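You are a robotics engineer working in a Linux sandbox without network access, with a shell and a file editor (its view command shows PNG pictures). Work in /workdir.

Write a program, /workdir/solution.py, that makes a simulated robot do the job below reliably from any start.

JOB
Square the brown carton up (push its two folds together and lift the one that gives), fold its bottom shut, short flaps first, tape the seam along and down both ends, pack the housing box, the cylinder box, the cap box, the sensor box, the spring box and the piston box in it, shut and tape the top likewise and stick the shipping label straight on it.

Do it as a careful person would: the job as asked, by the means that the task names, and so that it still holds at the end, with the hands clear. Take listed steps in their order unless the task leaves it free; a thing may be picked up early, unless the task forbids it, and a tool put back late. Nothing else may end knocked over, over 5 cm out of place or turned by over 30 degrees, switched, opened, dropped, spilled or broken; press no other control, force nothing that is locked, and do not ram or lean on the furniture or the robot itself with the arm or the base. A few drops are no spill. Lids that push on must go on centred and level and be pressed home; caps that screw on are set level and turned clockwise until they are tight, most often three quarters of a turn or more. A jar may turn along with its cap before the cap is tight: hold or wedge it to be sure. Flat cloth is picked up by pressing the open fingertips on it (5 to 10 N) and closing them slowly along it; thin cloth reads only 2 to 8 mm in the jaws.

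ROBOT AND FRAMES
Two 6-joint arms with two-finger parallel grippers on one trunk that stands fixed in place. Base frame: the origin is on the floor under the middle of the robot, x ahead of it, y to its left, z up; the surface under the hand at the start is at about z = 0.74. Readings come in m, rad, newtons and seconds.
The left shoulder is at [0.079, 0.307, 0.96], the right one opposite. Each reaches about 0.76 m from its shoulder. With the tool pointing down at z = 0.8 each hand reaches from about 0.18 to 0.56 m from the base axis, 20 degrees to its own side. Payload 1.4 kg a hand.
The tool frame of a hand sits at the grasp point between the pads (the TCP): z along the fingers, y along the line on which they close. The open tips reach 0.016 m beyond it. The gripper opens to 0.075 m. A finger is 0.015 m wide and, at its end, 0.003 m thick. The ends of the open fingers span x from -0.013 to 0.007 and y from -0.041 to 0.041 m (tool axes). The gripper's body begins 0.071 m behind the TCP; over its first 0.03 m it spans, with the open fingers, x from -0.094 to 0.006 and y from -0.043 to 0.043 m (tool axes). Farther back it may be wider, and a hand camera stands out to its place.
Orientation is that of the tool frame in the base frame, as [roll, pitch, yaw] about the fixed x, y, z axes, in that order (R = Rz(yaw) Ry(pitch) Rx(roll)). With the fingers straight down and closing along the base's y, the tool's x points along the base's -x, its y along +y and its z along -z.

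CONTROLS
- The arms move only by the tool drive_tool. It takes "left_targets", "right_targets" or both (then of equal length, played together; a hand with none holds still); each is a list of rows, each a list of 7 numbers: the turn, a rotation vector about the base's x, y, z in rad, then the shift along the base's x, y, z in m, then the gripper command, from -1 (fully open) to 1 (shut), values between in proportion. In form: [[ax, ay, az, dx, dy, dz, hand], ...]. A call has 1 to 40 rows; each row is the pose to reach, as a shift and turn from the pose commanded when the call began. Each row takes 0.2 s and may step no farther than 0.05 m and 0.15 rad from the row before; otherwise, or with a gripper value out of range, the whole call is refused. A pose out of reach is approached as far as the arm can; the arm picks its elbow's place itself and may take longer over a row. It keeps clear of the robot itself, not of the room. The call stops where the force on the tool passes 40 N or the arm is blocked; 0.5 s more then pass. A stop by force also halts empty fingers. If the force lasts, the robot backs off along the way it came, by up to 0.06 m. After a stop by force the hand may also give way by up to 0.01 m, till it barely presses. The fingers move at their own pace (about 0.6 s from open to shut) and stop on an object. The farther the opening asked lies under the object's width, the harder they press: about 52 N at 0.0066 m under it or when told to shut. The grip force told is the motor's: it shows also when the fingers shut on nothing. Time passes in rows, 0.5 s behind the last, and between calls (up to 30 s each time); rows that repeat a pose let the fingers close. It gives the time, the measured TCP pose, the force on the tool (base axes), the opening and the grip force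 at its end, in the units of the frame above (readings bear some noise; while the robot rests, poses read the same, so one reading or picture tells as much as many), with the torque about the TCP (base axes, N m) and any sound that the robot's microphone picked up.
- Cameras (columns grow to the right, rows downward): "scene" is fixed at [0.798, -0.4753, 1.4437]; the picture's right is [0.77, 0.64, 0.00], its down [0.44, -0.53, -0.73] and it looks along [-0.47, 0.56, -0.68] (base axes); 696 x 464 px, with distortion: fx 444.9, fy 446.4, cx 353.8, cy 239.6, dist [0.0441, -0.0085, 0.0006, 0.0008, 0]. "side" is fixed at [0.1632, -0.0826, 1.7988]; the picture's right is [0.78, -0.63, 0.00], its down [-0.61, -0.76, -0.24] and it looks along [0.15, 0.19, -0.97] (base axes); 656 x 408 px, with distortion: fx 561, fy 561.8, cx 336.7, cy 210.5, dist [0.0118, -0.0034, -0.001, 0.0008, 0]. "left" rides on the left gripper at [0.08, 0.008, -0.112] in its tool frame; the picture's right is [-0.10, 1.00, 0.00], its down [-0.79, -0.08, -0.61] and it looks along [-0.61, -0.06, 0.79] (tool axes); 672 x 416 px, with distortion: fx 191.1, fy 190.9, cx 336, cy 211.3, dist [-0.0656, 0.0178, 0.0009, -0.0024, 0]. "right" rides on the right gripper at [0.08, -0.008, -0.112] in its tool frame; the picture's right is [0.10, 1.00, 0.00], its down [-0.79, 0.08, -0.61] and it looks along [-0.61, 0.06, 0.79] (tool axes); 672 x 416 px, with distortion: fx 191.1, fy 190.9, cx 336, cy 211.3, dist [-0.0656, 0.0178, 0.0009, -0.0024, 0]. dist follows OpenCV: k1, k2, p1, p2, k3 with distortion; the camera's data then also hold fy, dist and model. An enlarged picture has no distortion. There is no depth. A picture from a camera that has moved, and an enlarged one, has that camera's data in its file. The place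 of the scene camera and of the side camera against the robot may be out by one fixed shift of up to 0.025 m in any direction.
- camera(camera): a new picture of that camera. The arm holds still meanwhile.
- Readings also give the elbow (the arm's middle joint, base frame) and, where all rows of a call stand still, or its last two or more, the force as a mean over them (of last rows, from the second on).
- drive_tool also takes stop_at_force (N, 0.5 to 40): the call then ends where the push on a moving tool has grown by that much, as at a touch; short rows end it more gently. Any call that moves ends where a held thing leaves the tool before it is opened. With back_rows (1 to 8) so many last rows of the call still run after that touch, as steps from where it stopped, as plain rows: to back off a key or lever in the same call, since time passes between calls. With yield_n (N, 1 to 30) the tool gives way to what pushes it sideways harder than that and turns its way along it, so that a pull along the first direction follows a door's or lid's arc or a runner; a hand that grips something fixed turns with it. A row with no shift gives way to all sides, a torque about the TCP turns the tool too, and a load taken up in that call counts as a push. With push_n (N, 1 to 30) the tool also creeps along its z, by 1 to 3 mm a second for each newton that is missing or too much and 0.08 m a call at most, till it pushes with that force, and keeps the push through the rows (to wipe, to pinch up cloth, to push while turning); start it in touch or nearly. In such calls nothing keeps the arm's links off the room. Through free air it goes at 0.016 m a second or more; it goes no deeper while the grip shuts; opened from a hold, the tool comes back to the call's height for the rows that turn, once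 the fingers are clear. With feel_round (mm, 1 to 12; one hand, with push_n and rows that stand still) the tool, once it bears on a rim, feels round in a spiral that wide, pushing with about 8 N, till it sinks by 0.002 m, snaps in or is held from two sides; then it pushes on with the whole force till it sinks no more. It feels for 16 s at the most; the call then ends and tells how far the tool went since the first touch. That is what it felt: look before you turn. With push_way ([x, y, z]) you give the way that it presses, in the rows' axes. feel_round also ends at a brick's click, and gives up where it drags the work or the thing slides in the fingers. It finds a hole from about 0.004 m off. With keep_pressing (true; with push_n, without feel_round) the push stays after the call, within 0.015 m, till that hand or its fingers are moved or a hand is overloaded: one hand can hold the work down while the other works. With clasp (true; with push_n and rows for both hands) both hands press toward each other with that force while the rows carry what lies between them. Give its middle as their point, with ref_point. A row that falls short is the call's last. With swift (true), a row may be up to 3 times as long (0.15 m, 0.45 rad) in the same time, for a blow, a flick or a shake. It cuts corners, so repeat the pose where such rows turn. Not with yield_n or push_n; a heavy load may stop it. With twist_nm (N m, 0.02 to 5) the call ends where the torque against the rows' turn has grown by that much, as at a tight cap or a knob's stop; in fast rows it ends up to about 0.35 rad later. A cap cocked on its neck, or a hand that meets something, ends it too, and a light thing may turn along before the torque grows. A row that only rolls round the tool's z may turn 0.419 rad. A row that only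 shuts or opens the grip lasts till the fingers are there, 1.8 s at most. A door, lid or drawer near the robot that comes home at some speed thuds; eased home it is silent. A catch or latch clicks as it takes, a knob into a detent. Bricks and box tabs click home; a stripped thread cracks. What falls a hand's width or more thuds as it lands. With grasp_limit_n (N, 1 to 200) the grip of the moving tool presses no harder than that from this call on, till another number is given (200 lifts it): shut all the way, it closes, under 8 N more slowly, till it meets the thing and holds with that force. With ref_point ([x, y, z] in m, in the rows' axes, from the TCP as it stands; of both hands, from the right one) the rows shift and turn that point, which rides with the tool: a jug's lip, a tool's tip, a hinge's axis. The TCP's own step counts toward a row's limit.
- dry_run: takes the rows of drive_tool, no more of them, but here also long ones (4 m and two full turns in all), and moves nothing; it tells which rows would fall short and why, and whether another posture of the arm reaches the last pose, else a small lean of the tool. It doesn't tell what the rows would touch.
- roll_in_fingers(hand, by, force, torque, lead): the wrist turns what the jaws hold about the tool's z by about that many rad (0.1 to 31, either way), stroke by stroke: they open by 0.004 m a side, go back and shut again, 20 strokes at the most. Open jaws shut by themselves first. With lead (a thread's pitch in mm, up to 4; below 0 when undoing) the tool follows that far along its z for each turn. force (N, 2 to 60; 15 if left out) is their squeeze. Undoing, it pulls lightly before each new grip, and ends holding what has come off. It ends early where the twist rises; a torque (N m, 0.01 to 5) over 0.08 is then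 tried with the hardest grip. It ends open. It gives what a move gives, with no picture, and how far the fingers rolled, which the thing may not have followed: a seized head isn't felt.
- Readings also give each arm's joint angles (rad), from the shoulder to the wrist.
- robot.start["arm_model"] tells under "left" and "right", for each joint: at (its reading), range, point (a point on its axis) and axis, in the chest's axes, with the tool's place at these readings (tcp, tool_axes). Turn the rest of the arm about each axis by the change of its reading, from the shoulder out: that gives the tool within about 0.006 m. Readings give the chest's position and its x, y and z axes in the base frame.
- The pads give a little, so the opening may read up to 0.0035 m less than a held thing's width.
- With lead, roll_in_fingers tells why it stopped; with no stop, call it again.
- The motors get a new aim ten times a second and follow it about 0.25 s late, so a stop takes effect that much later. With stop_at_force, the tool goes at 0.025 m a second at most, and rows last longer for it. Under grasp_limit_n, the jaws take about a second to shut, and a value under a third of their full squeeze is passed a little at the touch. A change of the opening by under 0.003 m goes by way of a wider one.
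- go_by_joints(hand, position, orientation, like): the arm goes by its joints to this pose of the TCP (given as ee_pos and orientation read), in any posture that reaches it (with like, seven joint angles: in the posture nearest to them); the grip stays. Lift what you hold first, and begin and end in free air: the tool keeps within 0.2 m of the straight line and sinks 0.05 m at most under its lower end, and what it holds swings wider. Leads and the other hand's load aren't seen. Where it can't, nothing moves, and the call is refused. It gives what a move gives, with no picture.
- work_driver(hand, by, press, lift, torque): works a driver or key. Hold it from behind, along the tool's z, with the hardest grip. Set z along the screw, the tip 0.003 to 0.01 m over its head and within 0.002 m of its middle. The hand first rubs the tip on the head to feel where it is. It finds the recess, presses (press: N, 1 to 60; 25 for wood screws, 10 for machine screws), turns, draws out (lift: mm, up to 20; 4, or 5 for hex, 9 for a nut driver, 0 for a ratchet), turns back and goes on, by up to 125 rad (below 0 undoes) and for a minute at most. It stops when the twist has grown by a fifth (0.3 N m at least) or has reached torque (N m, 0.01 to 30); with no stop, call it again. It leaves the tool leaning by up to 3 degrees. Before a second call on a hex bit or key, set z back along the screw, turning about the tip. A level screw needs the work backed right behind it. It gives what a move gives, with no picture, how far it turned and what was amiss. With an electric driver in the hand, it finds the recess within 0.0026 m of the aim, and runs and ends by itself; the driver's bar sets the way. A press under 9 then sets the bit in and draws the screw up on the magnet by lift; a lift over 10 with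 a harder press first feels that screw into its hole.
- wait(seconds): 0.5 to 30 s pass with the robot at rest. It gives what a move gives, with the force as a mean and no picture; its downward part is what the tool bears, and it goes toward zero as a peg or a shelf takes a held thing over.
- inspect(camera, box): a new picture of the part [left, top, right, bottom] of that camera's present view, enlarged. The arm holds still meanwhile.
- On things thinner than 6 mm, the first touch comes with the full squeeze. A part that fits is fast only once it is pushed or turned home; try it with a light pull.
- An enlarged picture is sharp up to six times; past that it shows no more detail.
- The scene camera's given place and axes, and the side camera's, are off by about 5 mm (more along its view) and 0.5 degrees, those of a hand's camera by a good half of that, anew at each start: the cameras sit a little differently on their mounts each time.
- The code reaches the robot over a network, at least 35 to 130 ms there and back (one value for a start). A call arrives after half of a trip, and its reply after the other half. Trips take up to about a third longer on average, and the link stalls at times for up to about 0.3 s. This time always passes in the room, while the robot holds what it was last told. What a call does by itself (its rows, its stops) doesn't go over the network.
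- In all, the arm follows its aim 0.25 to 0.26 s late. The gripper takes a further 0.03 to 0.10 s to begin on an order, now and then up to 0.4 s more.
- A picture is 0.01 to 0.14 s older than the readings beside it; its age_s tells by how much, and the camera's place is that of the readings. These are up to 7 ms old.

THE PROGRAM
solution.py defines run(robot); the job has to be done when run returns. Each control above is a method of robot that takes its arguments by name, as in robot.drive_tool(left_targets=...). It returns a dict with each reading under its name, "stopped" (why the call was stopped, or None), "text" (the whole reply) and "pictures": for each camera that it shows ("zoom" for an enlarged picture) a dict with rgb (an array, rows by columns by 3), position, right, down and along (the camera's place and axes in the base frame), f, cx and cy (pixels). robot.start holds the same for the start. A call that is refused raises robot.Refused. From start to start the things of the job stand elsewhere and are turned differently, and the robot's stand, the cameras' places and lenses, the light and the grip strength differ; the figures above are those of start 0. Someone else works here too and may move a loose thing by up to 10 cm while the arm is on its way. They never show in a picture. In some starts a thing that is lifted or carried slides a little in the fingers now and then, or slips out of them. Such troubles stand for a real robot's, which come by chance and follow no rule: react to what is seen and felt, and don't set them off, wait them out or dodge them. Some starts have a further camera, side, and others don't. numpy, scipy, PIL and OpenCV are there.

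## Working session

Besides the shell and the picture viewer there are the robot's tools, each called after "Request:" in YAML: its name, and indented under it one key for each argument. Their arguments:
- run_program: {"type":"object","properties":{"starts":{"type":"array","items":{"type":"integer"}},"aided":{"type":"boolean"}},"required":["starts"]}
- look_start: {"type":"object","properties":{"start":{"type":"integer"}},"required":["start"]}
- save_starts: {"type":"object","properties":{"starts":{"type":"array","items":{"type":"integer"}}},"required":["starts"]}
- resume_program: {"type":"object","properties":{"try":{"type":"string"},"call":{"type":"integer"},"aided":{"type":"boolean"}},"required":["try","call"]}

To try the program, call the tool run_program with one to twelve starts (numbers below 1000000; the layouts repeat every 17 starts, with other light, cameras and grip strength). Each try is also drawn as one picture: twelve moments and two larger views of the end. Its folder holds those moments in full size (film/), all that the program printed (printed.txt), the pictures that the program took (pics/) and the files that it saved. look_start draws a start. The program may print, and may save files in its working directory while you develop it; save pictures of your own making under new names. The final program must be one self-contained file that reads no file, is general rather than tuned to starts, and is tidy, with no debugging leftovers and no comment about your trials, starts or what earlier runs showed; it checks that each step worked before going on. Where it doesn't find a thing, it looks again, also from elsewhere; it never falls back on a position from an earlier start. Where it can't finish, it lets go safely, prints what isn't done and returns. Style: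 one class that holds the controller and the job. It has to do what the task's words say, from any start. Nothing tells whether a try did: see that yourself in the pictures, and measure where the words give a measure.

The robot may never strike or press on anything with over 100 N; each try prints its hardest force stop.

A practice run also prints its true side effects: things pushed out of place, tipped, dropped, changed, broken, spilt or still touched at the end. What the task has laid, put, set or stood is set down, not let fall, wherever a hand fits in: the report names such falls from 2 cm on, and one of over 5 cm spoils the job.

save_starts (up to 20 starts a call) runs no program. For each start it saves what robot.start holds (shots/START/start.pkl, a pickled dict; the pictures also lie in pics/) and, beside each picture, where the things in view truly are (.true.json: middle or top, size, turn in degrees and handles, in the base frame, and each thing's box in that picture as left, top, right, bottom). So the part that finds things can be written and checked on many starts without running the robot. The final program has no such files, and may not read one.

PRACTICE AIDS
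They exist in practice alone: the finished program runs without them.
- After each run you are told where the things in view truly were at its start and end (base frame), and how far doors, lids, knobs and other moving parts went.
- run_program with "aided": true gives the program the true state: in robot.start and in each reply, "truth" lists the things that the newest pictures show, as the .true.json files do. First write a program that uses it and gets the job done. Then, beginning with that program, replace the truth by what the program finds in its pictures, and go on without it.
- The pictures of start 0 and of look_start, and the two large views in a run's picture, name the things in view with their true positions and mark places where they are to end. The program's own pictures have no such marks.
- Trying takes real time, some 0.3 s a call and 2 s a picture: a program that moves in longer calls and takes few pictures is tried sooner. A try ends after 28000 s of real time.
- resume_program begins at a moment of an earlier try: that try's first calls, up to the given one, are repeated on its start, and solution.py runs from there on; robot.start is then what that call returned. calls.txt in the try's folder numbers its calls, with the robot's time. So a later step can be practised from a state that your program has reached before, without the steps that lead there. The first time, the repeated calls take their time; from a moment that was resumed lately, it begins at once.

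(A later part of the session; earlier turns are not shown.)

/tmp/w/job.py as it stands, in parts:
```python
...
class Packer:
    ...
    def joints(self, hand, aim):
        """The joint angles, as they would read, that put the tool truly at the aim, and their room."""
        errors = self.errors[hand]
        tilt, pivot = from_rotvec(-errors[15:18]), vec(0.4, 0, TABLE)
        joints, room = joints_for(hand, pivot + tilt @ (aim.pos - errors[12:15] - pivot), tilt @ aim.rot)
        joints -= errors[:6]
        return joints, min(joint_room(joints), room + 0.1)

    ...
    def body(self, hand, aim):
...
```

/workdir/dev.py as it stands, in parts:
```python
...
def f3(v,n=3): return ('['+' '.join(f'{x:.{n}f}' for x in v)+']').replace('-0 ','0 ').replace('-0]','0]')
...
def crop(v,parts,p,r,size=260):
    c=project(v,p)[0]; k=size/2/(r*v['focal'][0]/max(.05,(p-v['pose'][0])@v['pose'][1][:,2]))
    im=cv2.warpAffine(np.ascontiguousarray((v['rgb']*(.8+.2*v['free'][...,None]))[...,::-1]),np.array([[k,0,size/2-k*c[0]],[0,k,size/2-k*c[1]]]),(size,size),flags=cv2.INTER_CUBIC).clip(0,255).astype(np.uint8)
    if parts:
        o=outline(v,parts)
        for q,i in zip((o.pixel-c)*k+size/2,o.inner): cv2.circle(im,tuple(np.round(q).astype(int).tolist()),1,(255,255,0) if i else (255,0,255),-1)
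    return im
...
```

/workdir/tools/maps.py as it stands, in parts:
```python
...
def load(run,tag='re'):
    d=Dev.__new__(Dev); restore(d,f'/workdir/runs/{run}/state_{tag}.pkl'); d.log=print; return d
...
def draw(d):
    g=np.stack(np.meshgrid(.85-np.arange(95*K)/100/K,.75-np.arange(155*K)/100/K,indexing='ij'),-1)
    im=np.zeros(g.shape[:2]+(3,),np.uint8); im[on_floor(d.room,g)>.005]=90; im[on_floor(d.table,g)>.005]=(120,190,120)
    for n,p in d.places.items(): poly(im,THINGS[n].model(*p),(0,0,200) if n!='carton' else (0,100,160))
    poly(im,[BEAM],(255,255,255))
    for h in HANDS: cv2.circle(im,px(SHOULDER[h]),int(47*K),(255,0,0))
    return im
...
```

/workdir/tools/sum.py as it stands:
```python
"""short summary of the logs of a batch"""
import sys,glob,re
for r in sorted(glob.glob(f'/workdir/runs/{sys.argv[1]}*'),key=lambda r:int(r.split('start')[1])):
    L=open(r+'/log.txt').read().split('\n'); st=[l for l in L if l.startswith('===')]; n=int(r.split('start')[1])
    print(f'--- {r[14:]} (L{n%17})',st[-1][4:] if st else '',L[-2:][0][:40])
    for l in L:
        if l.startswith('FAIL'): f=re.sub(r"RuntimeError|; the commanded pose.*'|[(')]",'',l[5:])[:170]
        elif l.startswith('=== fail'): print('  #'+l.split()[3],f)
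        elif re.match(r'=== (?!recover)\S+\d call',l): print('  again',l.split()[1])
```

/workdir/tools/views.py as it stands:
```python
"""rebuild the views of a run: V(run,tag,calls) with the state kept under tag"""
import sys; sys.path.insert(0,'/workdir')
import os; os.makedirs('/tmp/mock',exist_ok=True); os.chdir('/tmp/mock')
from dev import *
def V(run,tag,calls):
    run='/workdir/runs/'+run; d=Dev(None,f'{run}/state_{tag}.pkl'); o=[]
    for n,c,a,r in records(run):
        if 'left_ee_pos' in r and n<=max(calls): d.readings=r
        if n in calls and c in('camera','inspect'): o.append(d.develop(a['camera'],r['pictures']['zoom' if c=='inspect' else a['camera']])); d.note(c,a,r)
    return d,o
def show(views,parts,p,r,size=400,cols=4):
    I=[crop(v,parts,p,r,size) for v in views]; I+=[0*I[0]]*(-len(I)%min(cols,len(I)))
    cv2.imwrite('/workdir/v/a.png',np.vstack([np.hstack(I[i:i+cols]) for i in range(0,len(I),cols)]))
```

Request:
run_program:
  starts: [85,97,98,101,88,95,106,109]
  aided: true

```text
start 85: the program ran to its end; ended at 1374 s after 473 calls; force stops 0; side effects: pk carton back top is still touched; pk carton front top is still touched; picture: runs/092_start85/film.png
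truly, at the start (base frame, m): brown carton middle [0.281, 0.073, 0.742], turned -26.0 degrees; housing box middle [0.398, 0.46, 0.763], turned -86.0 degrees; brown carton inside top [0.263, 0.038, 0.818], turned -26.0 degrees; cylinder box middle [0.402, 0.33, 0.765], turned -91.0 degrees; cap box middle [0.318, 0.458, 0.766], turned -89.0 degrees; sensor box middle [0.322, 0.328, 0.761], turned -85.0 degrees; spring box middle [0.245, 0.455, 0.762], turned -84.0 degrees; piston box middle [0.249, 0.325, 0.763], turned -90.0 degrees; shipping label middle [0.441, -0.294, 0.815], turned -120.0 degrees; brown carton left wall middle [0.25, 0.089, 0.748], turned to 2.0 degrees (shut 90.0, open 0.0); brown carton left bottom flap middle [0.214, 0.017, 0.748], turned to 0.0 degrees (shut 90.0, open 0.0); brown carton front bottom flap middle [0.244, -0.002, 0.742], turned to 0.0 degrees (shut 90.0, open 0.0); brown carton left top flap middle [0.285, 0.161, 0.748], turned to 0.0 degrees (shut 90.0, open 0.0); brown carton front top flap middle [0.318, 0.149, 0.742], turned to 0.0 degrees (shut 90.0, open 0.0); order board middle [0.315, 0.389, 0.744], turned -88.0 degrees; brown carton back wall middle [0.415, 0.007, 0.751], turned to 178.0 degrees (shut 90.0, open 0.0)
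truly, at the end (base frame, m): brown carton middle [0.519, -0.033, 0.787], turned -39.0 degrees; housing box middle [0.531, -0.104, 0.762], turned 137.0 degrees; brown carton inside top [0.471, -0.092, 0.748], turned -39.0 degrees; cylinder box middle [0.493, -0.147, 0.764], turned 145.0 degrees; cap box middle [0.419, -0.089, 0.765], turned -41.0 degrees; sensor box middle [0.462, -0.049, 0.76], turned -41.0 degrees; spring box middle [0.452, -0.118, 0.796], turned 142.0 degrees; piston box middle [0.488, -0.07, 0.791], turned -39.0 degrees; shipping label middle [0.441, -0.294, 0.815], turned -120.0 degrees; brown carton left top flap middle [0.415, -0.047, 0.829], turned to 90.0 degrees (shut 90.0, open 0.0); brown carton left wall middle [0.384, -0.023, 0.787], turned to 89.1 degrees (shut 90.0, open 0.0); brown carton front top flap middle [0.495, -0.062, 0.833], turned to 90.3 degrees (shut 90.0, open 0.0); red tape gun middle [0.232, -0.449, 0.769], turned -86.0 degrees; brown carton back top flap middle [0.448, -0.124, 0.833], turned to 90.3 degrees (shut 90.0, open 0.0); brown carton left bottom flap middle [0.415, -0.047, 0.745], turned to 89.7 degrees (shut 90.0, open 0.0); brown carton back wall middle [0.424, -0.154, 0.787], turned to 90.9 degrees (shut 90.0, open 0.0)
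truly, parts that move: brown carton left wall turns from 90 (shut) to 0 (open) degrees: 2 at the start, 2 to 91.7 on the way, 89.1 at the end; brown carton left bottom flap turns from 90 (shut) to 0 (open) degrees: 0 at the start, -0.4 to 172 on the way, 89.7 at the end; brown carton front bottom flap turns from 90 (shut) to 0 (open) degrees: 0 at the start, 0 to 90.8 on the way, 90.1 at the end; brown carton left top flap turns from 90 (shut) to 0 (open) degrees: 0 at the start, 0 to 110.4 on the way, 90 at the end; brown carton front top flap turns from 90 (shut) to 0 (open) degrees: 0 at the start, -1.5 to 90.3 on the way, 90.3 at the end; brown carton back wall turns from 90 (shut) to 0 (open) degrees: 178 at the start, 50.4 to 178 on the way, 90.9 at the end; brown carton back bottom flap turns from 90 (shut) to 0 (open) degrees: 0 at the start, -1.6 to 90.9 on the way, 90.1 at the end; brown carton right bottom flap turns from 90 (shut) to 0 (open) degrees: -0 at the start, -0 to 172 on the way, 89.9 at the end

start 97: the program ran to its end; ended at 1226 s after 382 calls; force stops 0; side effects: none; picture: runs/092_start97/film.png
truly, at the start (base frame, m): brown carton middle [0.396, 0.189, 0.742], turned -81.0 degrees; housing box middle [0.339, 0.531, 0.763], turned 7.0 degrees; brown carton inside top [0.356, 0.183, 0.818], turned -81.0 degrees; cylinder box middle [0.469, 0.542, 0.765], turned 2.0 degrees; cap box middle [0.346, 0.451, 0.766], turned 4.0 degrees; sensor box middle [0.475, 0.462, 0.761], turned 8.0 degrees; spring box middle [0.352, 0.378, 0.762], turned 9.0 degrees; piston box middle [0.482, 0.389, 0.763], turned 3.0 degrees; shipping label middle [0.57, -0.298, 0.815], turned -93.0 degrees; brown carton back bottom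 flap middle [0.336, 0.028, 0.751], turned to 0.0 degrees (shut 90.0, open 0.0); brown carton back wall middle [0.418, 0.041, 0.751], turned to 178.0 degrees (shut 90.0, open 0.0); brown carton front bottom flap middle [0.313, 0.176, 0.742], turned to 0.0 degrees (shut 90.0, open 0.0); brown carton left bottom flap middle [0.311, 0.211, 0.748], turned to 0.0 degrees (shut 90.0, open 0.0); brown carton left wall middle [0.39, 0.224, 0.748], turned to 2.0 degrees (shut 90.0, open 0.0); brown carton back top flap middle [0.501, 0.054, 0.751], turned to 0.0 degrees (shut 90.0, open 0.0); brown carton front top flap middle [0.478, 0.202, 0.742], turned to 0.0 degrees (shut 90.0, open 0.0)
truly, at the end (base frame, m): brown carton middle [0.503, 0.025, 0.787], turned -41.0 degrees; housing box middle [0.513, -0.05, 0.762], turned -47.0 degrees; brown carton inside top [0.453, -0.033, 0.748], turned -41.0 degrees; cylinder box middle [0.472, -0.093, 0.764], turned -40.0 degrees; cap box middle [0.403, -0.034, 0.765], turned -42.0 degrees; sensor box middle [0.443, 0.009, 0.76], turned -40.0 degrees; spring box middle [0.434, -0.061, 0.796], turned -40.0 degrees; piston box middle [0.471, -0.015, 0.791], turned -41.0 degrees; shipping label middle [0.57, -0.298, 0.815], turned -93.0 degrees; brown carton back top flap middle [0.407, -0.094, 0.871], turned to 0.5 degrees (shut 90.0, open 0.0); brown carton front top flap middle [0.502, 0.025, 0.871], turned to 0.3 degrees (shut 90.0, open 0.0); brown carton left top flap middle [0.397, 0.016, 0.844], turned to 66.4 degrees (shut 90.0, open 0.0); brown carton right top flap middle [0.512, -0.085, 0.845], turned to 65.9 degrees (shut 90.0, open 0.0); brown carton left wall middle [0.369, 0.038, 0.787], turned to 88.0 degrees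 (shut 90.0, open 0.0); brown carton back wall middle [0.406, -0.094, 0.787], turned to 92.0 degrees (shut 90.0, open 0.0); brown carton right wall middle [0.539, -0.107, 0.787], turned to 88.0 degrees (shut 90.0, open 0.0)
truly, parts that move: brown carton back bottom flap turns from 90 (shut) to 0 (open) degrees: 0 at the start, -1.6 to 90.5 on the way, 90.2 at the end; brown carton back wall turns from 90 (shut) to 0 (open) degrees: 178 at the start, 51.8 to 178 on the way, 92 at the end; brown carton front bottom flap turns from 90 (shut) to 0 (open) degrees: 0 at the start, 0 to 90.7 on the way, 90.2 at the end; brown carton left bottom flap turns from 90 (shut) to 0 (open) degrees: 0 at the start, 0 to 172 on the way, 89.9 at the end; brown carton left wall turns from 90 (shut) to 0 (open) degrees: 2 at the start, 2 to 91.1 on the way, 88 at the end; brown carton back top flap turns from 90 (shut) to 0 (open) degrees: 0 at the start, -0.3 to 0.5 on the way, 0.5 at the end; brown carton front top flap turns from 90 (shut) to 0 (open) degrees: 0 at the start, 0 to 0.9 on the way, 0.3 at the end; brown carton right bottom flap turns from 90 (shut) to 0 (open) degrees: -0 at the start, -0 to 172 on the way, 89.9 at the end

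start 98: the program ran to its end; ended at 1306 s after 438 calls; force stops 1, the hardest at 40 N; side effects: none; picture: runs/092_start98/film.png
truly, at the start (base frame, m): brown carton middle [0.44, 0.041, 0.742], turned -99.0 degrees; housing box middle [0.477, 0.444, 0.763], turned -75.0 degrees; brown carton inside top [0.401, 0.046, 0.819], turned -99.0 degrees; cylinder box middle [0.506, 0.317, 0.765], turned -80.0 degrees; cap box middle [0.399, 0.426, 0.766], turned -78.0 degrees; sensor box middle [0.428, 0.299, 0.761], turned -74.0 degrees; spring box middle [0.328, 0.41, 0.762], turned -73.0 degrees; piston box middle [0.357, 0.283, 0.763], turned -79.0 degrees; shipping label middle [0.555, -0.285, 0.815], turned -74.0 degrees; order board middle [0.41, 0.359, 0.744], turned -77.0 degrees; brown carton front bottom flap middle [0.357, 0.053, 0.742], turned to 0.0 degrees (shut 90.0, open 0.0); brown carton back bottom flap middle [0.335, -0.095, 0.751], turned to 0.0 degrees (shut 90.0, open 0.0); brown carton left bottom flap middle [0.367, 0.087, 0.749], turned to 0.0 degrees (shut 90.0, open 0.0); brown carton back wall middle [0.418, -0.108, 0.751], turned to 178.0 degrees (shut 90.0, open 0.0); brown carton left wall middle [0.446, 0.075, 0.749], turned to 2.0 degrees (shut 90.0, open 0.0); brown carton front top flap middle [0.523, 0.028, 0.742], turned to 0.0 degrees (shut 90.0, open 0.0)
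truly, at the end (base frame, m): brown carton middle [0.514, 0.025, 0.787], turned -41.0 degrees; housing box middle [0.526, -0.048, 0.762], turned 135.0 degrees; brown carton inside top [0.463, -0.033, 0.748], turned -41.0 degrees; cylinder box middle [0.486, -0.093, 0.764], turned -38.0 degrees; cap box middle [0.414, -0.03, 0.765], turned 136.0 degrees; sensor box middle [0.459, 0.006, 0.76], turned -44.0 degrees; spring box middle [0.447, -0.06, 0.796], turned -42.0 degrees; piston box middle [0.482, -0.013, 0.791], turned -42.0 degrees; shipping label middle [0.555, -0.285, 0.815], turned -74.0 degrees; brown carton back top flap middle [0.418, -0.094, 0.871], turned to 0.7 degrees (shut 90.0, open 0.0); brown carton front top flap middle [0.513, 0.025, 0.871], turned to 1.0 degrees (shut 90.0, open 0.0); brown carton left top flap middle [0.408, 0.016, 0.844], turned to 67.6 degrees (shut 90.0, open 0.0); brown carton right top flap middle [0.523, -0.086, 0.844], turned to 66.5 degrees (shut 90.0, open 0.0); label feeder middle [0.58, -0.278, 0.777], turned -74.0 degrees; brown carton left wall middle [0.381, 0.038, 0.787], turned to 87.9 degrees (shut 90.0, open 0.0); brown carton back wall middle [0.417, -0.094, 0.787], turned to 92.1 degrees (shut 90.0, open 0.0)
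truly, parts that move: brown carton front bottom flap turns from 90 (shut) to 0 (open) degrees: 0 at the start, 0 to 90.6 on the way, 90.2 at the end; brown carton back bottom flap turns from 90 (shut) to 0 (open) degrees: 0 at the start, -0.8 to 90.5 on the way, 90.2 at the end; brown carton left bottom flap turns from 90 (shut) to 0 (open) degrees: 0 at the start, -0.5 to 172 on the way, 89.9 at the end; brown carton back wall turns from 90 (shut) to 0 (open) degrees: 178 at the start, 53.3 to 178 on the way, 92.1 at the end; brown carton left wall turns from 90 (shut) to 0 (open) degrees: 2 at the start, 2 to 91.1 on the way, 87.9 at the end; brown carton front top flap turns from 90 (shut) to 0 (open) degrees: 0 at the start, -1 to 1.1 on the way, 1 at the end; brown carton left top flap turns from 90 (shut) to 0 (open) degrees: 0 at the start, 0 to 112.7 on the way, 67.6 at the end; brown carton back top flap turns from 90 (shut) to 0 (open) degrees: -0 at the start, -0 to 0.7 on the way, 0.7 at the end

start 101: the program ran to its end; ended at 1284 s after 419 calls; force stops 0; side effects: pk pistons broken; picture: runs/092_start101/film.png
truly, at the start (base frame, m): brown carton middle [0.367, 0.103, 0.742], turned -93.0 degrees; housing box middle [0.218, 0.363, 0.763], turned 96.0 degrees; brown carton inside top [0.328, 0.105, 0.818], turned -93.0 degrees; cylinder box middle [0.209, 0.492, 0.765], turned 91.0 degrees; cap box middle [0.298, 0.369, 0.766], turned 93.0 degrees; sensor box middle [0.288, 0.498, 0.761], turned 97.0 degrees; spring box middle [0.371, 0.374, 0.762], turned 98.0 degrees; piston box middle [0.361, 0.504, 0.763], turned 92.0 degrees; shipping label middle [0.454, -0.276, 0.815], turned -110.0 degrees; brown carton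 back bottom flap middle [0.275, -0.042, 0.751], turned to 0.0 degrees (shut 90.0, open 0.0); brown carton front bottom flap middle [0.284, 0.107, 0.742], turned to 0.0 degrees (shut 90.0, open 0.0); brown carton back wall middle [0.359, -0.047, 0.751], turned to 178.0 degrees (shut 90.0, open 0.0); brown carton left bottom flap middle [0.289, 0.142, 0.748], turned to 0.0 degrees (shut 90.0, open 0.0); brown carton right wall middle [0.357, -0.082, 0.744], turned to 2.0 degrees (shut 90.0, open 0.0); brown carton left wall middle [0.369, 0.138, 0.748], turned to 2.0 degrees (shut 90.0, open 0.0); order board middle [0.298, 0.437, 0.744], turned 94.0 degrees
truly, at the end (base frame, m): brown carton middle [0.512, -0.031, 0.787], turned -49.0 degrees; housing box middle [0.512, -0.105, 0.762], turned -54.0 degrees; brown carton inside top [0.454, -0.081, 0.748], turned -49.0 degrees; cylinder box middle [0.466, -0.144, 0.764], turned -51.0 degrees; cap box middle [0.406, -0.072, 0.765], turned 131.0 degrees; sensor box middle [0.456, -0.04, 0.76], turned 125.0 degrees; spring box middle [0.431, -0.097, 0.796], turned 130.0 degrees; piston box middle [0.474, -0.057, 0.79], turned -50.0 degrees; shipping label middle [0.454, -0.276, 0.815], turned -110.0 degrees; label feeder middle [0.479, -0.285, 0.777], turned -110.0 degrees; brown carton left top flap middle [0.404, -0.024, 0.843], turned to 68.2 degrees (shut 90.0, open 0.0); brown carton front top flap middle [0.512, -0.031, 0.871], turned to 0.2 degrees (shut 90.0, open 0.0); brown carton back top flap middle [0.396, -0.132, 0.871], turned to 0.7 degrees (shut 90.0, open 0.0); brown carton right top flap middle [0.504, -0.139, 0.842], turned to 69.6 degrees (shut 90.0, open 0.0); brown carton left wall middle [0.38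, 0.003, 0.787], turned to 89.9 degrees (shut 90.0, open 0.0); brown carton right wall middle [0.527, -0.166, 0.787], turned to 89.9 degrees (shut 90.0, open 0.0)
truly, parts that move: brown carton back bottom flap turns from 90 (shut) to 0 (open) degrees: 0 at the start, -1.2 to 91.1 on the way, 90.3 at the end; brown carton front bottom flap turns from 90 (shut) to 0 (open) degrees: 0 at the start, 0 to 91 on the way, 90.2 at the end; brown carton back wall turns from 90 (shut) to 0 (open) degrees: 178 at the start, 53 to 178 on the way, 90.1 at the end; brown carton left bottom flap turns from 90 (shut) to 0 (open) degrees: 0 at the start, -0.6 to 172 on the way, 89.9 at the end; brown carton right wall turns from 90 (shut) to 0 (open) degrees: 2 at the start, 2 to 127 on the way, 89.9 at the end; brown carton left wall turns from 90 (shut) to 0 (open) degrees: 2 at the start, 2 to 91.5 on the way, 89.9 at the end; brown carton back top flap turns from 90 (shut) to 0 (open) degrees: 0 at the start, 0 to 0.8 on the way, 0.7 at the end; brown carton right top flap turns from 90 (shut) to 0 (open) degrees: -0 at the start, -0 to 125.6 on the way, 69.6 at the end

start 88: the program ran to its end; ended at 1414 s after 464 calls; force stops 0; side effects: none; picture: runs/092_start88/film.png
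truly, at the start (base frame, m): housing box middle [0.52, 0.457, 0.763], turned -84.0 degrees; brown carton inside top [0.408, 0.073, 0.818], turned -110.0 degrees; cylinder box middle [0.528, 0.327, 0.765], turned -89.0 degrees; cap box middle [0.44, 0.452, 0.766], turned -87.0 degrees; sensor box middle [0.449, 0.322, 0.761], turned -83.0 degrees; spring box middle [0.367, 0.447, 0.762], turned -82.0 degrees; piston box middle [0.376, 0.317, 0.763], turned -88.0 degrees; shipping label middle [0.601, -0.294, 0.815], turned -72.0 degrees; brown carton back bottom flap middle [0.317, -0.053, 0.751], turned to 0.0 degrees (shut 90.0, open 0.0); brown carton right bottom flap middle [0.308, -0.087, 0.744], turned to -0.0 degrees (shut 90.0, open 0.0); brown carton front bottom flap middle [0.367, 0.088, 0.742], turned to 0.0 degrees (shut 90.0, open 0.0); brown carton back wall middle [0.396, -0.081, 0.751], turned to 178.0 degrees (shut 90.0, open 0.0); brown carton left bottom flap middle [0.382, 0.12, 0.748], turned to 0.0 degrees (shut 90.0, open 0.0); brown carton right wall middle [0.384, -0.114, 0.744], turned to 2.0 degrees (shut 90.0, open 0.0); brown carton left wall middle [0.457, 0.093, 0.748], turned to 2.0 degrees (shut 90.0, open 0.0); brown carton back top flap middle [0.475, -0.109, 0.751], turned to 0.0 degrees (shut 90.0, open 0.0)
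truly, at the end (base frame, m): brown carton middle [0.514, -0.038, 0.787], turned -41.0 degrees; housing box middle [0.527, -0.113, 0.762], turned 132.0 degrees; brown carton inside top [0.464, -0.096, 0.748], turned -41.0 degrees; cylinder box middle [0.487, -0.157, 0.764], turned -37.0 degrees; cap box middle [0.416, -0.095, 0.765], turned -46.0 degrees; sensor box middle [0.458, -0.056, 0.76], turned -41.0 degrees; piston box middle [0.484, -0.077, 0.79], turned -44.0 degrees; shipping label middle [0.441, -0.122, 0.835], turned -132.0 degrees; red tape gun middle [0.392, -0.425, 0.769], turned -83.0 degrees; order board middle [0.44, 0.383, 0.744], turned -86.0 degrees; brown carton back wall middle [0.418, -0.158, 0.787], turned to 92.1 degrees (shut 90.0, open 0.0); brown carton back top flap middle [0.443, -0.129, 0.833], turned to 90.2 degrees (shut 90.0, open 0.0); brown carton right top flap middle [0.521, -0.147, 0.829], turned to 89.9 degrees (shut 90.0, open 0.0); brown carton left top flap middle [0.411, -0.049, 0.829], turned to 89.9 degrees (shut 90.0, open 0.0); brown carton back bottom flap middle [0.443, -0.129, 0.742], turned to 90.0 degrees (shut 90.0, open 0.0); brown carton right wall middle [0.551, -0.171, 0.787], turned to 87.9 degrees (shut 90.0, open 0.0)
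truly, parts that move: brown carton back bottom flap turns from 90 (shut) to 0 (open) degrees: 0 at the start, -1.7 to 90.5 on the way, 90 at the end; brown carton right bottom flap turns from 90 (shut) to 0 (open) degrees: -0 at the start, -0.5 to 172 on the way, 89.7 at the end; brown carton front bottom flap turns from 90 (shut) to 0 (open) degrees: 0 at the start, 0 to 90.7 on the way, 90 at the end; brown carton back wall turns from 90 (shut) to 0 (open) degrees: 178 at the start, 52.5 to 178 on the way, 92.1 at the end; brown carton left bottom flap turns from 90 (shut) to 0 (open) degrees: 0 at the start, 0 to 172 on the way, 89.7 at the end; brown carton right wall turns from 90 (shut) to 0 (open) degrees: 2 at the start, 2 to 127.5 on the way, 87.9 at the end; brown carton left wall turns from 90 (shut) to 0 (open) degrees: 2 at the start, 2 to 90.5 on the way, 87.9 at the end; brown carton back top flap turns from 90 (shut) to 0 (open) degrees: 0 at the start, -4.4 to 90.3 on the way, 90.2 at the end

start 95: the program ran to its end; ended at 1437 s after 417 calls; force stops 0; side effects: none; picture: runs/092_start95/film.png
truly, at the start (base frame, m): housing box middle [0.381, 0.54, 0.763], turned -89.0 degrees; brown carton inside top [0.303, 0.167, 0.818], turned -91.0 degrees; cylinder box middle [0.379, 0.41, 0.765], turned -94.0 degrees; cap box middle [0.301, 0.542, 0.766], turned -92.0 degrees; sensor box middle [0.299, 0.412, 0.761], turned -88.0 degrees; spring box middle [0.228, 0.543, 0.762], turned -87.0 degrees; piston box middle [0.226, 0.413, 0.763], turned -93.0 degrees; shipping label middle [0.48, -0.303, 0.815], turned -110.0 degrees; brown carton back bottom flap middle [0.255, 0.018, 0.751], turned to 0.0 degrees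 (shut 90.0, open 0.0); brown carton right bottom flap middle [0.258, -0.017, 0.744], turned to -0.0 degrees (shut 90.0, open 0.0); brown carton back wall middle [0.339, 0.016, 0.751], turned to 178.0 degrees (shut 90.0, open 0.0); brown carton right wall middle [0.338, -0.019, 0.744], turned to 2.0 degrees (shut 90.0, open 0.0); brown carton left bottom flap middle [0.263, 0.203, 0.748], turned to 0.0 degrees (shut 90.0, open 0.0); brown carton left wall middle [0.343, 0.201, 0.748], turned to 2.0 degrees (shut 90.0, open 0.0); brown carton front bottom flap middle [0.259, 0.168, 0.742], turned to 0.1 degrees (shut 90.0, open 0.0); brown carton back top flap middle [0.423, 0.014, 0.751], turned to 0.0 degrees (shut 90.0, open 0.0)
truly, at the end (base frame, m): brown carton middle [0.497, -0.034, 0.787], turned -42.0 degrees; housing box middle [0.505, -0.106, 0.762], turned 130.0 degrees; cylinder box middle [0.467, -0.151, 0.764], turned 140.0 degrees; cap box middle [0.397, -0.091, 0.765], turned -44.0 degrees; sensor box middle [0.438, -0.045, 0.76], turned -44.0 degrees; spring box middle [0.423, -0.112, 0.796], turned 137.0 degrees; piston box middle [0.463, -0.068, 0.791], turned 136.0 degrees; shipping label middle [0.423, -0.119, 0.835], turned -133.0 degrees; red tape gun middle [0.302, -0.347, 0.769], turned -65.0 degrees; order board middle [0.295, 0.474, 0.744], turned -91.0 degrees; brown carton back wall middle [0.399, -0.152, 0.787], turned to 92.5 degrees (shut 90.0, open 0.0); brown carton back top flap middle [0.424, -0.124, 0.833], turned to 90.2 degrees (shut 90.0, open 0.0); label feeder middle [0.504, -0.312, 0.777], turned -110.0 degrees; hose plug middle [0.498, -0.422, 0.746], turned -90.0 degrees; hose plug middle [0.498, -0.458, 0.746], turned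 90.0 degrees; brown carton right top flap middle [0.502, -0.144, 0.829], turned to 89.9 degrees (shut 90.0, open 0.0)
truly, parts that move: brown carton back bottom flap turns from 90 (shut) to 0 (open) degrees: 0 at the start, -1.1 to 90.5 on the way, 90 at the end; brown carton right bottom flap turns from 90 (shut) to 0 (open) degrees: -0 at the start, -0 to 172 on the way, 89.7 at the end; brown carton back wall turns from 90 (shut) to 0 (open) degrees: 178 at the start, 47.6 to 178 on the way, 92.5 at the end; brown carton right wall turns from 90 (shut) to 0 (open) degrees: 2 at the start, 2 to 132.4 on the way, 87.5 at the end; brown carton left bottom flap turns from 90 (shut) to 0 (open) degrees: 0 at the start, -0.6 to 172 on the way, 89.7 at the end; brown carton left wall turns from 90 (shut) to 0 (open) degrees: 2 at the start, 2 to 91.9 on the way, 87.5 at the end; brown carton front bottom flap turns from 90 (shut) to 0 (open) degrees: 0.1 at the start, 0.1 to 90.6 on the way, 90 at the end; brown carton back top flap turns from 90 (shut) to 0 (open) degrees: 0 at the start, -5.6 to 90.3 on the way, 90.2 at the end

start 106: the program ran to its end; ended at 793 s after 243 calls; force stops 0; side effects: none; picture: runs/092_start106/film.png
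truly, at the start (base frame, m): brown carton middle [0.368, -0.034, 0.742], turned -101.0 degrees; housing box middle [0.45, 0.333, 0.763], turned -92.0 degrees; brown carton inside top [0.329, -0.026, 0.818], turned -101.0 degrees; cylinder box middle [0.441, 0.203, 0.765], turned -97.0 degrees; cap box middle [0.37, 0.338, 0.766], turned -95.0 degrees; sensor box middle [0.361, 0.208, 0.761], turned -91.0 degrees; spring box middle [0.297, 0.343, 0.762], turned -90.0 degrees; piston box middle [0.289, 0.213, 0.763], turned -96.0 degrees; shipping label middle [0.506, -0.466, 0.815], turned -106.0 degrees; order board middle [0.361, 0.27, 0.744], turned -94.0 degrees; brown carton back wall middle [0.338, -0.181, 0.751], turned to 178.0 degrees (shut 90.0, open 0.0); brown carton front bottom flap middle [0.286, -0.017, 0.742], turned to 0.0 degrees (shut 90.0, open 0.0); brown carton left wall middle [0.375, 0.001, 0.748], turned to 2.0 degrees (shut 90.0, open 0.0); brown carton back bottom flap middle [0.256, -0.164, 0.751], turned to 0.0 degrees (shut 90.0, open 0.0); brown carton left bottom flap middle [0.297, 0.016, 0.748], turned to 0.0 degrees (shut 90.0, open 0.0); brown carton right wall middle [0.331, -0.215, 0.744], turned to 2.0 degrees (shut 90.0, open 0.0)
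truly, at the end (base frame, m): brown carton middle [0.347, -0.1, 0.861], turned -46.0 degrees; housing box middle [0.449, 0.337, 0.763], turned -91.0 degrees; brown carton inside top [0.403, -0.047, 0.901], turned -46.0 degrees; cylinder box middle [0.443, 0.211, 0.765], turned -97.0 degrees; cap box middle [0.369, 0.341, 0.766], turned -94.0 degrees; sensor box middle [0.362, 0.212, 0.761], turned -90.0 degrees; spring box middle [0.296, 0.345, 0.762], turned -89.0 degrees; piston box middle [0.289, 0.216, 0.763], turned -95.0 degrees; shipping label middle [0.506, -0.466, 0.815], turned -106.0 degrees; red tape gun middle [0.373, -0.478, 0.769], turned -87.0 degrees; label feeder middle [0.531, -0.473, 0.777], turned -106.0 degrees; brown carton left bottom flap middle [0.352, 0.004, 0.899], turned to 97.1 degrees (shut 90.0, open 0.0); brown carton left wall middle [0.326, 0.032, 0.861], turned to 88.4 degrees (shut 90.0, open 0.0); brown carton back bottom flap middle [0.433, -0.023, 0.907], turned to 90.7 degrees (shut 90.0, open 0.0); brown carton back wall middle [0.46, 0.004, 0.861], turned to 91.6 degrees (shut 90.0, open 0.0); hose plug middle [0.548, -0.572, 0.746], turned -90.0 degrees
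truly, parts that move: brown carton back wall turns from 90 (shut) to 0 (open) degrees: 178 at the start, 53.4 to 178 on the way, 91.6 at the end; brown carton front bottom flap turns from 90 (shut) to 0 (open) degrees: 0 at the start, 0 to 90.6 on the way, 90.6 at the end; brown carton left wall turns from 90 (shut) to 0 (open) degrees: 2 at the start, 2 to 91 on the way, 88.4 at the end; brown carton back bottom flap turns from 90 (shut) to 0 (open) degrees: 0 at the start, -1 to 90.7 on the way, 90.7 at the end; brown carton left bottom flap turns from 90 (shut) to 0 (open) degrees: 0 at the start, -0.9 to 172 on the way, 97.1 at the end; brown carton right wall turns from 90 (shut) to 0 (open) degrees: 2 at the start, 2 to 126.6 on the way, 88.4 at the end; brown carton front top flap turns from 90 (shut) to 0 (open) degrees: 0 at the start, -1.4 to 1.2 on the way, 0.9 at the end; brown carton left top flap turns from 90 (shut) to 0 (open) degrees: 0 at the start, 0 to 1 on the way, 0.8 at the end

start 109: the program ran to its end; ended at 547 s after 141 calls; force stops 0; side effects: none; picture: runs/092_start109/film.png
truly, at the start (base frame, m): housing box middle [0.525, 0.258, 0.763], turned -82.0 degrees; brown carton inside top [0.418, -0.123, 0.818], turned -92.0 degrees; cylinder box middle [0.539, 0.128, 0.765], turned -87.0 degrees; cap box middle [0.445, 0.249, 0.766], turned -85.0 degrees; sensor box middle [0.459, 0.12, 0.761], turned -81.0 degrees; spring box middle [0.373, 0.241, 0.762], turned -80.0 degrees; piston box middle [0.387, 0.112, 0.763], turned -86.0 degrees; shipping label middle [0.648, -0.504, 0.815], turned -71.0 degrees; brown carton left bottom flap middle [0.379, -0.086, 0.748], turned to 0.0 degrees (shut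 90.0, open 0.0); brown carton front bottom flap middle [0.373, -0.121, 0.742], turned to 0.0 degrees (shut 90.0, open 0.0); order board middle [0.448, 0.181, 0.744], turned -84.0 degrees; brown carton back bottom flap middle [0.367, -0.271, 0.751], turned to 0.0 degrees (shut 90.0, open 0.0); brown carton left wall middle [0.458, -0.089, 0.748], turned to 2.0 degrees (shut 90.0, open 0.0); brown carton right bottom flap middle [0.37, -0.306, 0.744], turned to -0.0 degrees (shut 90.0, open 0.0); brown carton back wall middle [0.451, -0.274, 0.751], turned to 178.0 degrees (shut 90.0, open 0.0); brown carton left top flap middle [0.538, -0.093, 0.748], turned to 0.0 degrees (shut 90.0, open 0.0)
truly, at the end (base frame, m): brown carton middle [0.391, -0.088, 0.861], turned -96.0 degrees; housing box middle [0.525, 0.258, 0.763], turned -82.0 degrees; brown carton inside top [0.467, -0.097, 0.901], turned -96.0 degrees; cylinder box middle [0.539, 0.128, 0.765], turned -87.0 degrees; cap box middle [0.445, 0.249, 0.766], turned -85.0 degrees; sensor box middle [0.459, 0.12, 0.761], turned -81.0 degrees; spring box middle [0.373, 0.241, 0.762], turned -80.0 degrees; piston box middle [0.387, 0.112, 0.763], turned -86.0 degrees; shipping label middle [0.648, -0.504, 0.815], turned -71.0 degrees; brown carton left bottom flap middle [0.475, -0.024, 0.899], turned to 96.2 degrees (shut 90.0, open 0.0); brown carton right bottom flap middle [0.459, -0.171, 0.899], turned to 96.3 degrees (shut 90.0, open 0.0); brown carton left wall middle [0.48, 0.013, 0.861], turned to 88.9 degrees (shut 90.0, open 0.0); brown carton right wall middle [0.455, -0.209, 0.861], turned to 88.9 degrees (shut 90.0, open 0.0); brown carton front bottom flap middle [0.391, -0.088, 0.945], turned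 to 0.1 degrees (shut 90.0, open 0.0); brown carton back bottom flap middle [0.543, -0.108, 0.945], turned to 0.4 degrees (shut 90.0, open 0.0); brown carton left top flap middle [0.48, 0.013, 0.782], turned to 0.0 degrees (shut 90.0, open 0.0)
truly, parts that move: brown carton left bottom flap turns from 90 (shut) to 0 (open) degrees: 0 at the start, 0 to 172 on the way, 96.2 at the end; brown carton front bottom flap turns from 90 (shut) to 0 (open) degrees: 0 at the start, 0 to 0.1 on the way, 0.1 at the end; brown carton back bottom flap turns from 90 (shut) to 0 (open) degrees: 0 at the start, -1.2 to 0.4 on the way, 0.4 at the end; brown carton left wall turns from 90 (shut) to 0 (open) degrees: 2 at the start, 2 to 90.4 on the way, 88.9 at the end; brown carton right bottom flap turns from 90 (shut) to 0 (open) degrees: -0 at the start, -0 to 172 on the way, 96.3 at the end; brown carton back wall turns from 90 (shut) to 0 (open) degrees: 178 at the start, 57.5 to 178 on the way, 91.1 at the end; brown carton left top flap turns from 90 (shut) to 0 (open) degrees: 0 at the start, 0 to 0 on the way, 0 at the end; brown carton right wall turns from 90 (shut) to 0 (open) degrees: 2 at the start, 2 to 122.5 on the way, 88.9 at the end
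```

```bash
cd /workdir; python tools/sum.py 092
```

```text
--- 092_start85 (L0) fail469 call 469 t=1373 real=2037 cpu=199 STOPPED
  #160 seal-bottom stopped in row 9 right hand: the held thing left the tool seal:1987 take:1946 move:1336 drive:45
  #297 pack-cylinder the left hand does not hold what it should pack:2048 take:1946 move:1340 check:1350
  #360 pack-spring the left hand does not hold what it should pack:2048 take:1946 move:1340 check:1350
  #469 seal-top the right hand cannot reach where it should seal:1987 take:1946 move:1336 drive:45
--- 092_start88 (L3) park-left-right call 462 t=1414 real=2171 cpu=221 END []
--- 092_start95 (L10) park-left-right call 416 t=1437 real=2205 cpu=200 END []
--- 092_start97 (L12) fail378 call 378 t=1196 real=1747 cpu=289 STOPPED
  #351 seal-top there is no room to work seal:1982 perform:1834 begin:1822 steps_for:1814
  #360 seal-top there is no room to work seal:1982 perform:1834 begin:1822 steps_for:1814
  #369 seal-top there is no room to work seal:1982 perform:1834 begin:1822 steps_for:1814
  #378 seal-top there is no room to work seal:1982 perform:1834 begin:1822 steps_for:1814
--- 092_start98 (L13) fail434 call 434 t=1276 real=1769 cpu=270 STOPPED
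  #84 square_up the right hand cannot reach where it should square_up:1861 move:1336 drive:45 drive1:48
  #115 square_up stopped in row 16 right hand: the force on the tool passed its limit at 40 N the readings are from after the stop square_up:1861 move:1336 drive:45 drive1:48
  #425 seal-top there is no room to work seal:1982 perform:1834 begin:1822 steps_for:1814
  #434 seal-top there is no room to work seal:1982 perform:1834 begin:1822 steps_for:1814
--- 092_start101 (L16) fail415 call 415 t=1280 real=1872 cpu=239 STOPPED
  #135 seal-bottom the long flaps did not shut seal:1985
  #325 pack-piston stopped in row 4 left hand: the arm was blocked forearm on something outside pack:2048 take:1946 move:1336 drive:45
  #392 seal-top there is no room to work seal:1982 perform:1834 begin:1822 steps_for:1814
  #415 seal-top there is no room to work seal:1982 perform:1834 begin:1822 steps_for:1814
--- 092_start106 (L4) fail241 call 241 t=792 real=1183 cpu=147 STOPPED
  #137 seal-bottom the long flaps did not shut seal:1985
  #180 seal-bottom the left hand cannot reach where it should seal:1989 tape:2007 move:1336 drive:45
  #220 seal-bottom the left hand cannot reach where it should seal:1989 tape:2007 move:1336 drive:45
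  #241 seal-bottom the right hand does not hold what it should seal:1987 take:1946 move:1340 check:1350
--- 092_start109 (L7) fail137 call 137 t=516 real=861 cpu=216 STOPPED
  #110 seal-bottom there is no room to work seal:1978 tow:1905 perform:1834 begin:1822
  #119 seal-bottom there is no room to work seal:1978 tow:1905 perform:1834 begin:1822
  #128 seal-bottom there is no room to work seal:1978 tow:1905 perform:1834 begin:1822
  #137 seal-bottom there is no room to work seal:1978 tow:1905 perform:1834 begin:1822
```

```bash
cd /workdir; cat > tools/lg.sh <<'E'
# lg.sh RUN from to [width]
awk -v a=$2 -v b=$3 '/^#/{n=substr($1,2)+0} /^===/{n=$4+0} n>=a&&n<=b' /workdir/runs/$1/log.txt | grep -v "look_ro\|^===\|fit.W" | sed 's/; the commanded pose is now the measured one//;s/out of reach, approached as far as the arm can: row [0-9]* //' | uniq | cut -c1-${4:-170}
E
sh tools/lg.sh 092_start85 154 161; sh tools/lg.sh 092_start85 292 298;  sh tools/lg.sh 092_start85 355 361; sh tools/lg.sh 092_start85 463 469 250; echo; sh tools/lg.sh 092_start101 319 350 200 | grep -v fit
```

```text
#159 take R op22.1 gun[240 -441 774 -89 8]
#160 take Re[3 -6 10] carton[344 -144 861 -49 90] lbf=98 kbf=73 fbf=83 gun[239 -439 769 -89 0] !! stopped in row 9 (right hand): the held thing left the tool
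FAIL seal-bottom RuntimeError('stopped in row 9 (right hand): the held thing left the tool') seal:1987 take:1946 move:1336 drive:45
#161 let_go Le[-11 10 -14] R carton[327 -121 861 -51 90] kbf=53 fbf=53
   fit4 0.69 [392 -71 -51] c88 [97 59 96 89] err[1 -2 0 0]
   fit4 0.80 [393 -71 -51] c87 [97 50 97 50] err[2 -1 0 0]
#296 take L op44.5 
#297 take Le[2 1 3] cylinder[413 364 765 -111 0]
FAIL pack-cylinder RuntimeError('the left hand does not hold what it should') pack:2048 take:1946 move:1340 check:1350
#298 let_go L R 
   fit4 0.71 [408 0 -40] c91 [0 1 2 0] err[1 0 0 0]
#360 take L spring[293 406 762 -81 0]
FAIL pack-spring RuntimeError('the left hand does not hold what it should') pack:2048 take:1946 move:1340 check:1350
#361 let_go L R 
   fit4 0.70 [408 0 -40] c90 [0 1 2 0] err[2 0 0 0]
#469 take Re[4 4 69]  !! right hand (row 1: the arm would meet the robot's body; short by 0.036 m and 0.07 rad)
FAIL seal-top RuntimeError('the right hand cannot reach where it should') seal:1987 take:1946 move:1336 drive:45
STOPPED

#319 pack Le[-3 2 -3] op38.6 spring[401 -18 800 140 8]
#320 pack L cylinder[443 -61 765 -42 0] spring[400 -20 797 140 2]
#325 take Le[4 -3 59]  !! the left forearm leant on something, up to 22 N | stopped in row 4 (left hand): the arm was blocked (forearm on something outside)
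FAIL pack-piston RuntimeError('stopped in row 4 (left hand): the arm was blocked (forearm on something outside)') pack:2048 take:1946 move:1336 drive:45
#326 let_go L R 
   plan taking_ m6  0s
#341 take L op40.6  !! the left forearm leant on something, up to 9 N | heard: crack
#342 take LF[-3 -4 -2] op40.6 piston[361 504 833 93 1] !! the left forearm leant on something, up to 8 N
#343 approac L op40.4 piston[427 2 959 -37 13]
#344 approac L op40.3 piston[421 1 956 -39 12]
   grasp [-2 0 0] [0 0 0]
#346 approac LF[-6 4 -3] op40.3 piston[419 3 953 -40 12]
#350 pack Le[-2 3 -1] op40.2 piston[437 23 798 -39 15]
```

```bash
cd /tmp/w; cat > /tmp/e.py <<'E'
import sys; sys.path.insert(0,'/workdir/tools')
from views import *
def raw(run):
    f=open('/workdir/runs/'+run+'/rec.pkl','rb')
    while True:
        try: yield pickle.load(f)
        except EOFError: return
for run in sorted(glob.glob('092*',root_dir='/workdir/runs'))+['090_start94','090_start99','085_start69','085_start73']:
    o=[]; last=0
    for n,c,a,r in raw(run):
        if c=='drive_tool':
            g,w=r['left_grip_force'],r['left_opening']
            if g>5 and w>.02 and not last: o.append(f'{w*1e3:.1f}/{g:.0f}'+'!'*('crack' in r['text']))
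            last=g>5 and w>.02
        if run=='092_start85' and n in(465,469) and c=='drive_tool': print(n,np.round(a['right_targets'][0],3),np.round(a['right_targets'][-1],3),len(a['right_targets']),r['right_ee_pos'],r['right_joint angles'],r['text'][:330])
    print(run,*o)
E
python /tmp/e.py; grep -v "^#" /workdir/runs/092_start85/log.txt | tail -12 | cut -c1-100; grep "^#" /workdir/runs/092_start85/log.txt | tail -4 | cut -c1-150
```

```text
092_start101 44.9/56 48.5/59 43.0/57 35.7/60 38.6/56 40.6/52!
092_start106
092_start109
469 [-0.018  0.024  0.062 -0.003 -0.003 -0.035 -0.6  ] [-0.017  0.024  0.062 -0.004 -0.003 -0.07   1.   ] 10 [0.2198, -0.4025, 0.8382] [0.082, 0.066, 0.0, 2.599, 0.723, 2.047, -1.503] time_s: 1372.8
left_ee_pos: [0.3975, -0.0403, 0.8515]
left_orientation: [-3.1, 0.373, 2.332]
left_force: [-0.2, -0.5, 17.0]
left_wrist_torque: [0.04, 0.16, 0.0]
left_opening: 0.0501
left_grip_force: 0.2
left_joint angles: [0.773, 0.702, 0.0, 1.393, 0.674, 1.515, -0.033]
left_elbow: [0.1979, 0.1668, 1.1599]
right_ee_pos: [0.2198,
092_start85 42.3/45 44.5/52 44.5/52 44.6/50 35.1/52 40.0/50 42.8/50
092_start88 43.4/58 44.3/59 44.1/60 35.1/60 39.0/58 41.6/52
092_start95 42.5/51 44.4/55 48.2/55 35.7/54 38.1/49 43.3/50
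092_start97 43.9/53 44.1/54 43.6/53 35.3/54 39.5/52 41.5/49
092_start98 43.7/51 44.3/50 44.1/51 35.1/51 38.4/48 41.4/44
090_start94 44.1/52 44.4/53 42.8/49 35.6/53 39.8/53 46.2/53
090_start99 44.1/58 43.8/56 43.9/58 35.3/58 39.9/57 41.9/53
085_start69 43.9/52 44.4/51 45.1/48 35.5/52 42.8/52 43.3/50
085_start73 42.7/54 43.8/56 44.1/58 35.4/58 39.4/54 42.8/56
   fit4W 0.72 [459 -93 -49] c91 [65 1 63 0] err[2 0 0 0]
   fit4W 0.74 [459 -93 -49] c91 [65 1 65 0] err[2 0 0 0]
   plan shuttin m-9  2s
   fit4 0.80 [457 -92 -49] c91 [66 1 65 1] err[1 1 0 0]
   fit3 0.71 [475 -87 -39] c91 [97 95 91 79] err[2 0 0 0]
   fit3 0.62 [475 -88 -39] c91 [96 93 91 4] err[2 -1 0 0]
   fit3W 0.72 [475 -87 -39] c91 [96 95 91 79] err[2 0 0 0]
   fit3W 0.66 [475 -87 -38] c91 [91 99 91 14] err[2 0 0 1]
   plan taking_ m-8  0s
FAIL seal-top RuntimeError('the right hand cannot reach where it should') seal:1987 take:1946 move:1
=== fail469 call 469 t=1373 real=2037 cpu=199
STOPPED
#469 take Re[4 4 69]  !! right hand out of reach, approached as far as the arm can: row 1 (row 1: the arm would meet the robot's body; short by 0.036 
#469 take Re[4 4 69]  !! right hand out of reach, approached as far as the arm can: row 1 (row 1: the arm would meet the robot's body; short by 0.036 
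#469 take Re[4 4 69]  !! right hand out of reach, approached as far as the arm can: row 1 (row 1: the arm would meet the robot's body; short by 0.036 
#469 take Re[4 4 69]  !! right hand out of reach, approached as far as the arm can: row 1 (row 1: the arm would meet the robot's body; short by 0.036 
```

```bash
cd /tmp/w; cat /workdir/tools/maps.py; cat > /tmp/e.py <<'E'
import sys; sys.path.insert(0,'/workdir/tools')
from views import *
from maps import draw,poly
d,vs=V('092_start101','fail325',range(322,325))
im=draw(d); b=d.body('left',d.aims['left']); print(f3(d.joints('left',d.aims['left'])[0],2),f3(b.links[9]),f3(b.links[17]))
f=cv2.imread('/workdir/runs/092_start101/pics/000_scene.png'); 
print(im.shape,os.listdir('/workdir/runs/092_start101/pics')[:4])
F=sorted(glob.glob('/workdir/runs/092_start101/film/*')); f=cv2.imread(F[8]); 
H=420; I=[cv2.resize(x,None,fx=H/x.shape[0],fy=H/x.shape[0]) for x in (im,f,crop(vs[-1],None,vec(.361,.504,.77),.08,420))]
cv2.imwrite('/workdir/v/a.png',np.hstack(I))
E
python /tmp/e.py
```

```text
import sys; sys.path.insert(0,'/workdir')
from dev import *
def load(run,tag='re'):
    d=Dev.__new__(Dev); restore(d,f'/workdir/runs/{run}/state_{tag}.pkl'); d.log=print; return d
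RUNS={**{s:f'048_start{s}' for s in(0,1,3,4,5,6,7,9,12,13,14,16)},2:'047_start2',10:'047_start10',15:'047_start15',8:'047_start161'}
K=3
def px(p): return tuple(np.round([(.75-p[1])*100*K,(.85-p[0])*100*K]).astype(int).tolist())
def draw(d):
    g=np.stack(np.meshgrid(.85-np.arange(95*K)/100/K,.75-np.arange(155*K)/100/K,indexing='ij'),-1)
    im=np.zeros(g.shape[:2]+(3,),np.uint8); im[on_floor(d.room,g)>.005]=90; im[on_floor(d.table,g)>.005]=(120,190,120)
    for n,p in d.places.items(): poly(im,THINGS[n].model(*p),(0,0,200) if n!='carton' else (0,100,160))
    poly(im,[BEAM],(255,255,255))
    for h in HANDS: cv2.circle(im,px(SHOULDER[h]),int(47*K),(255,0,0))
    return im
def poly(im,parts,col):
    for part in parts: cv2.polylines(im,[cv2.convexHull(np.array([px(q) for q in part.shape.starts@part.rot.T+part.pos]))],True,col)
def sheet(ims,cols=4,out='/workdir/v/a.png'):
    ims=list(ims)+[0*ims[0]]*(-len(ims)%cols); cv2.imwrite(out,np.vstack([np.hstack(ims[i:i+cols]) for i in range(0,len(ims),cols)]))
if __name__=='__main__':
    ims=[]
    for s in sorted(RUNS):
        try: im=draw(load(RUNS[s]))
        except Exception as e: print(s,repr(e)); continue
        cv2.putText(im,str(s),(5,20),0,.7,(255,255,255),2); ims.append(im)
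    sheet(ims)
[-0.69 0.37 1.95 0.56 1.65 0.88] [0.181 0.400 1.250 0.035] [0.318 0.514 1.082 0.035]
(285, 465, 3) ['136_right.png', '408_zoom.png', '298_zoom.json', '021_right.json']
```

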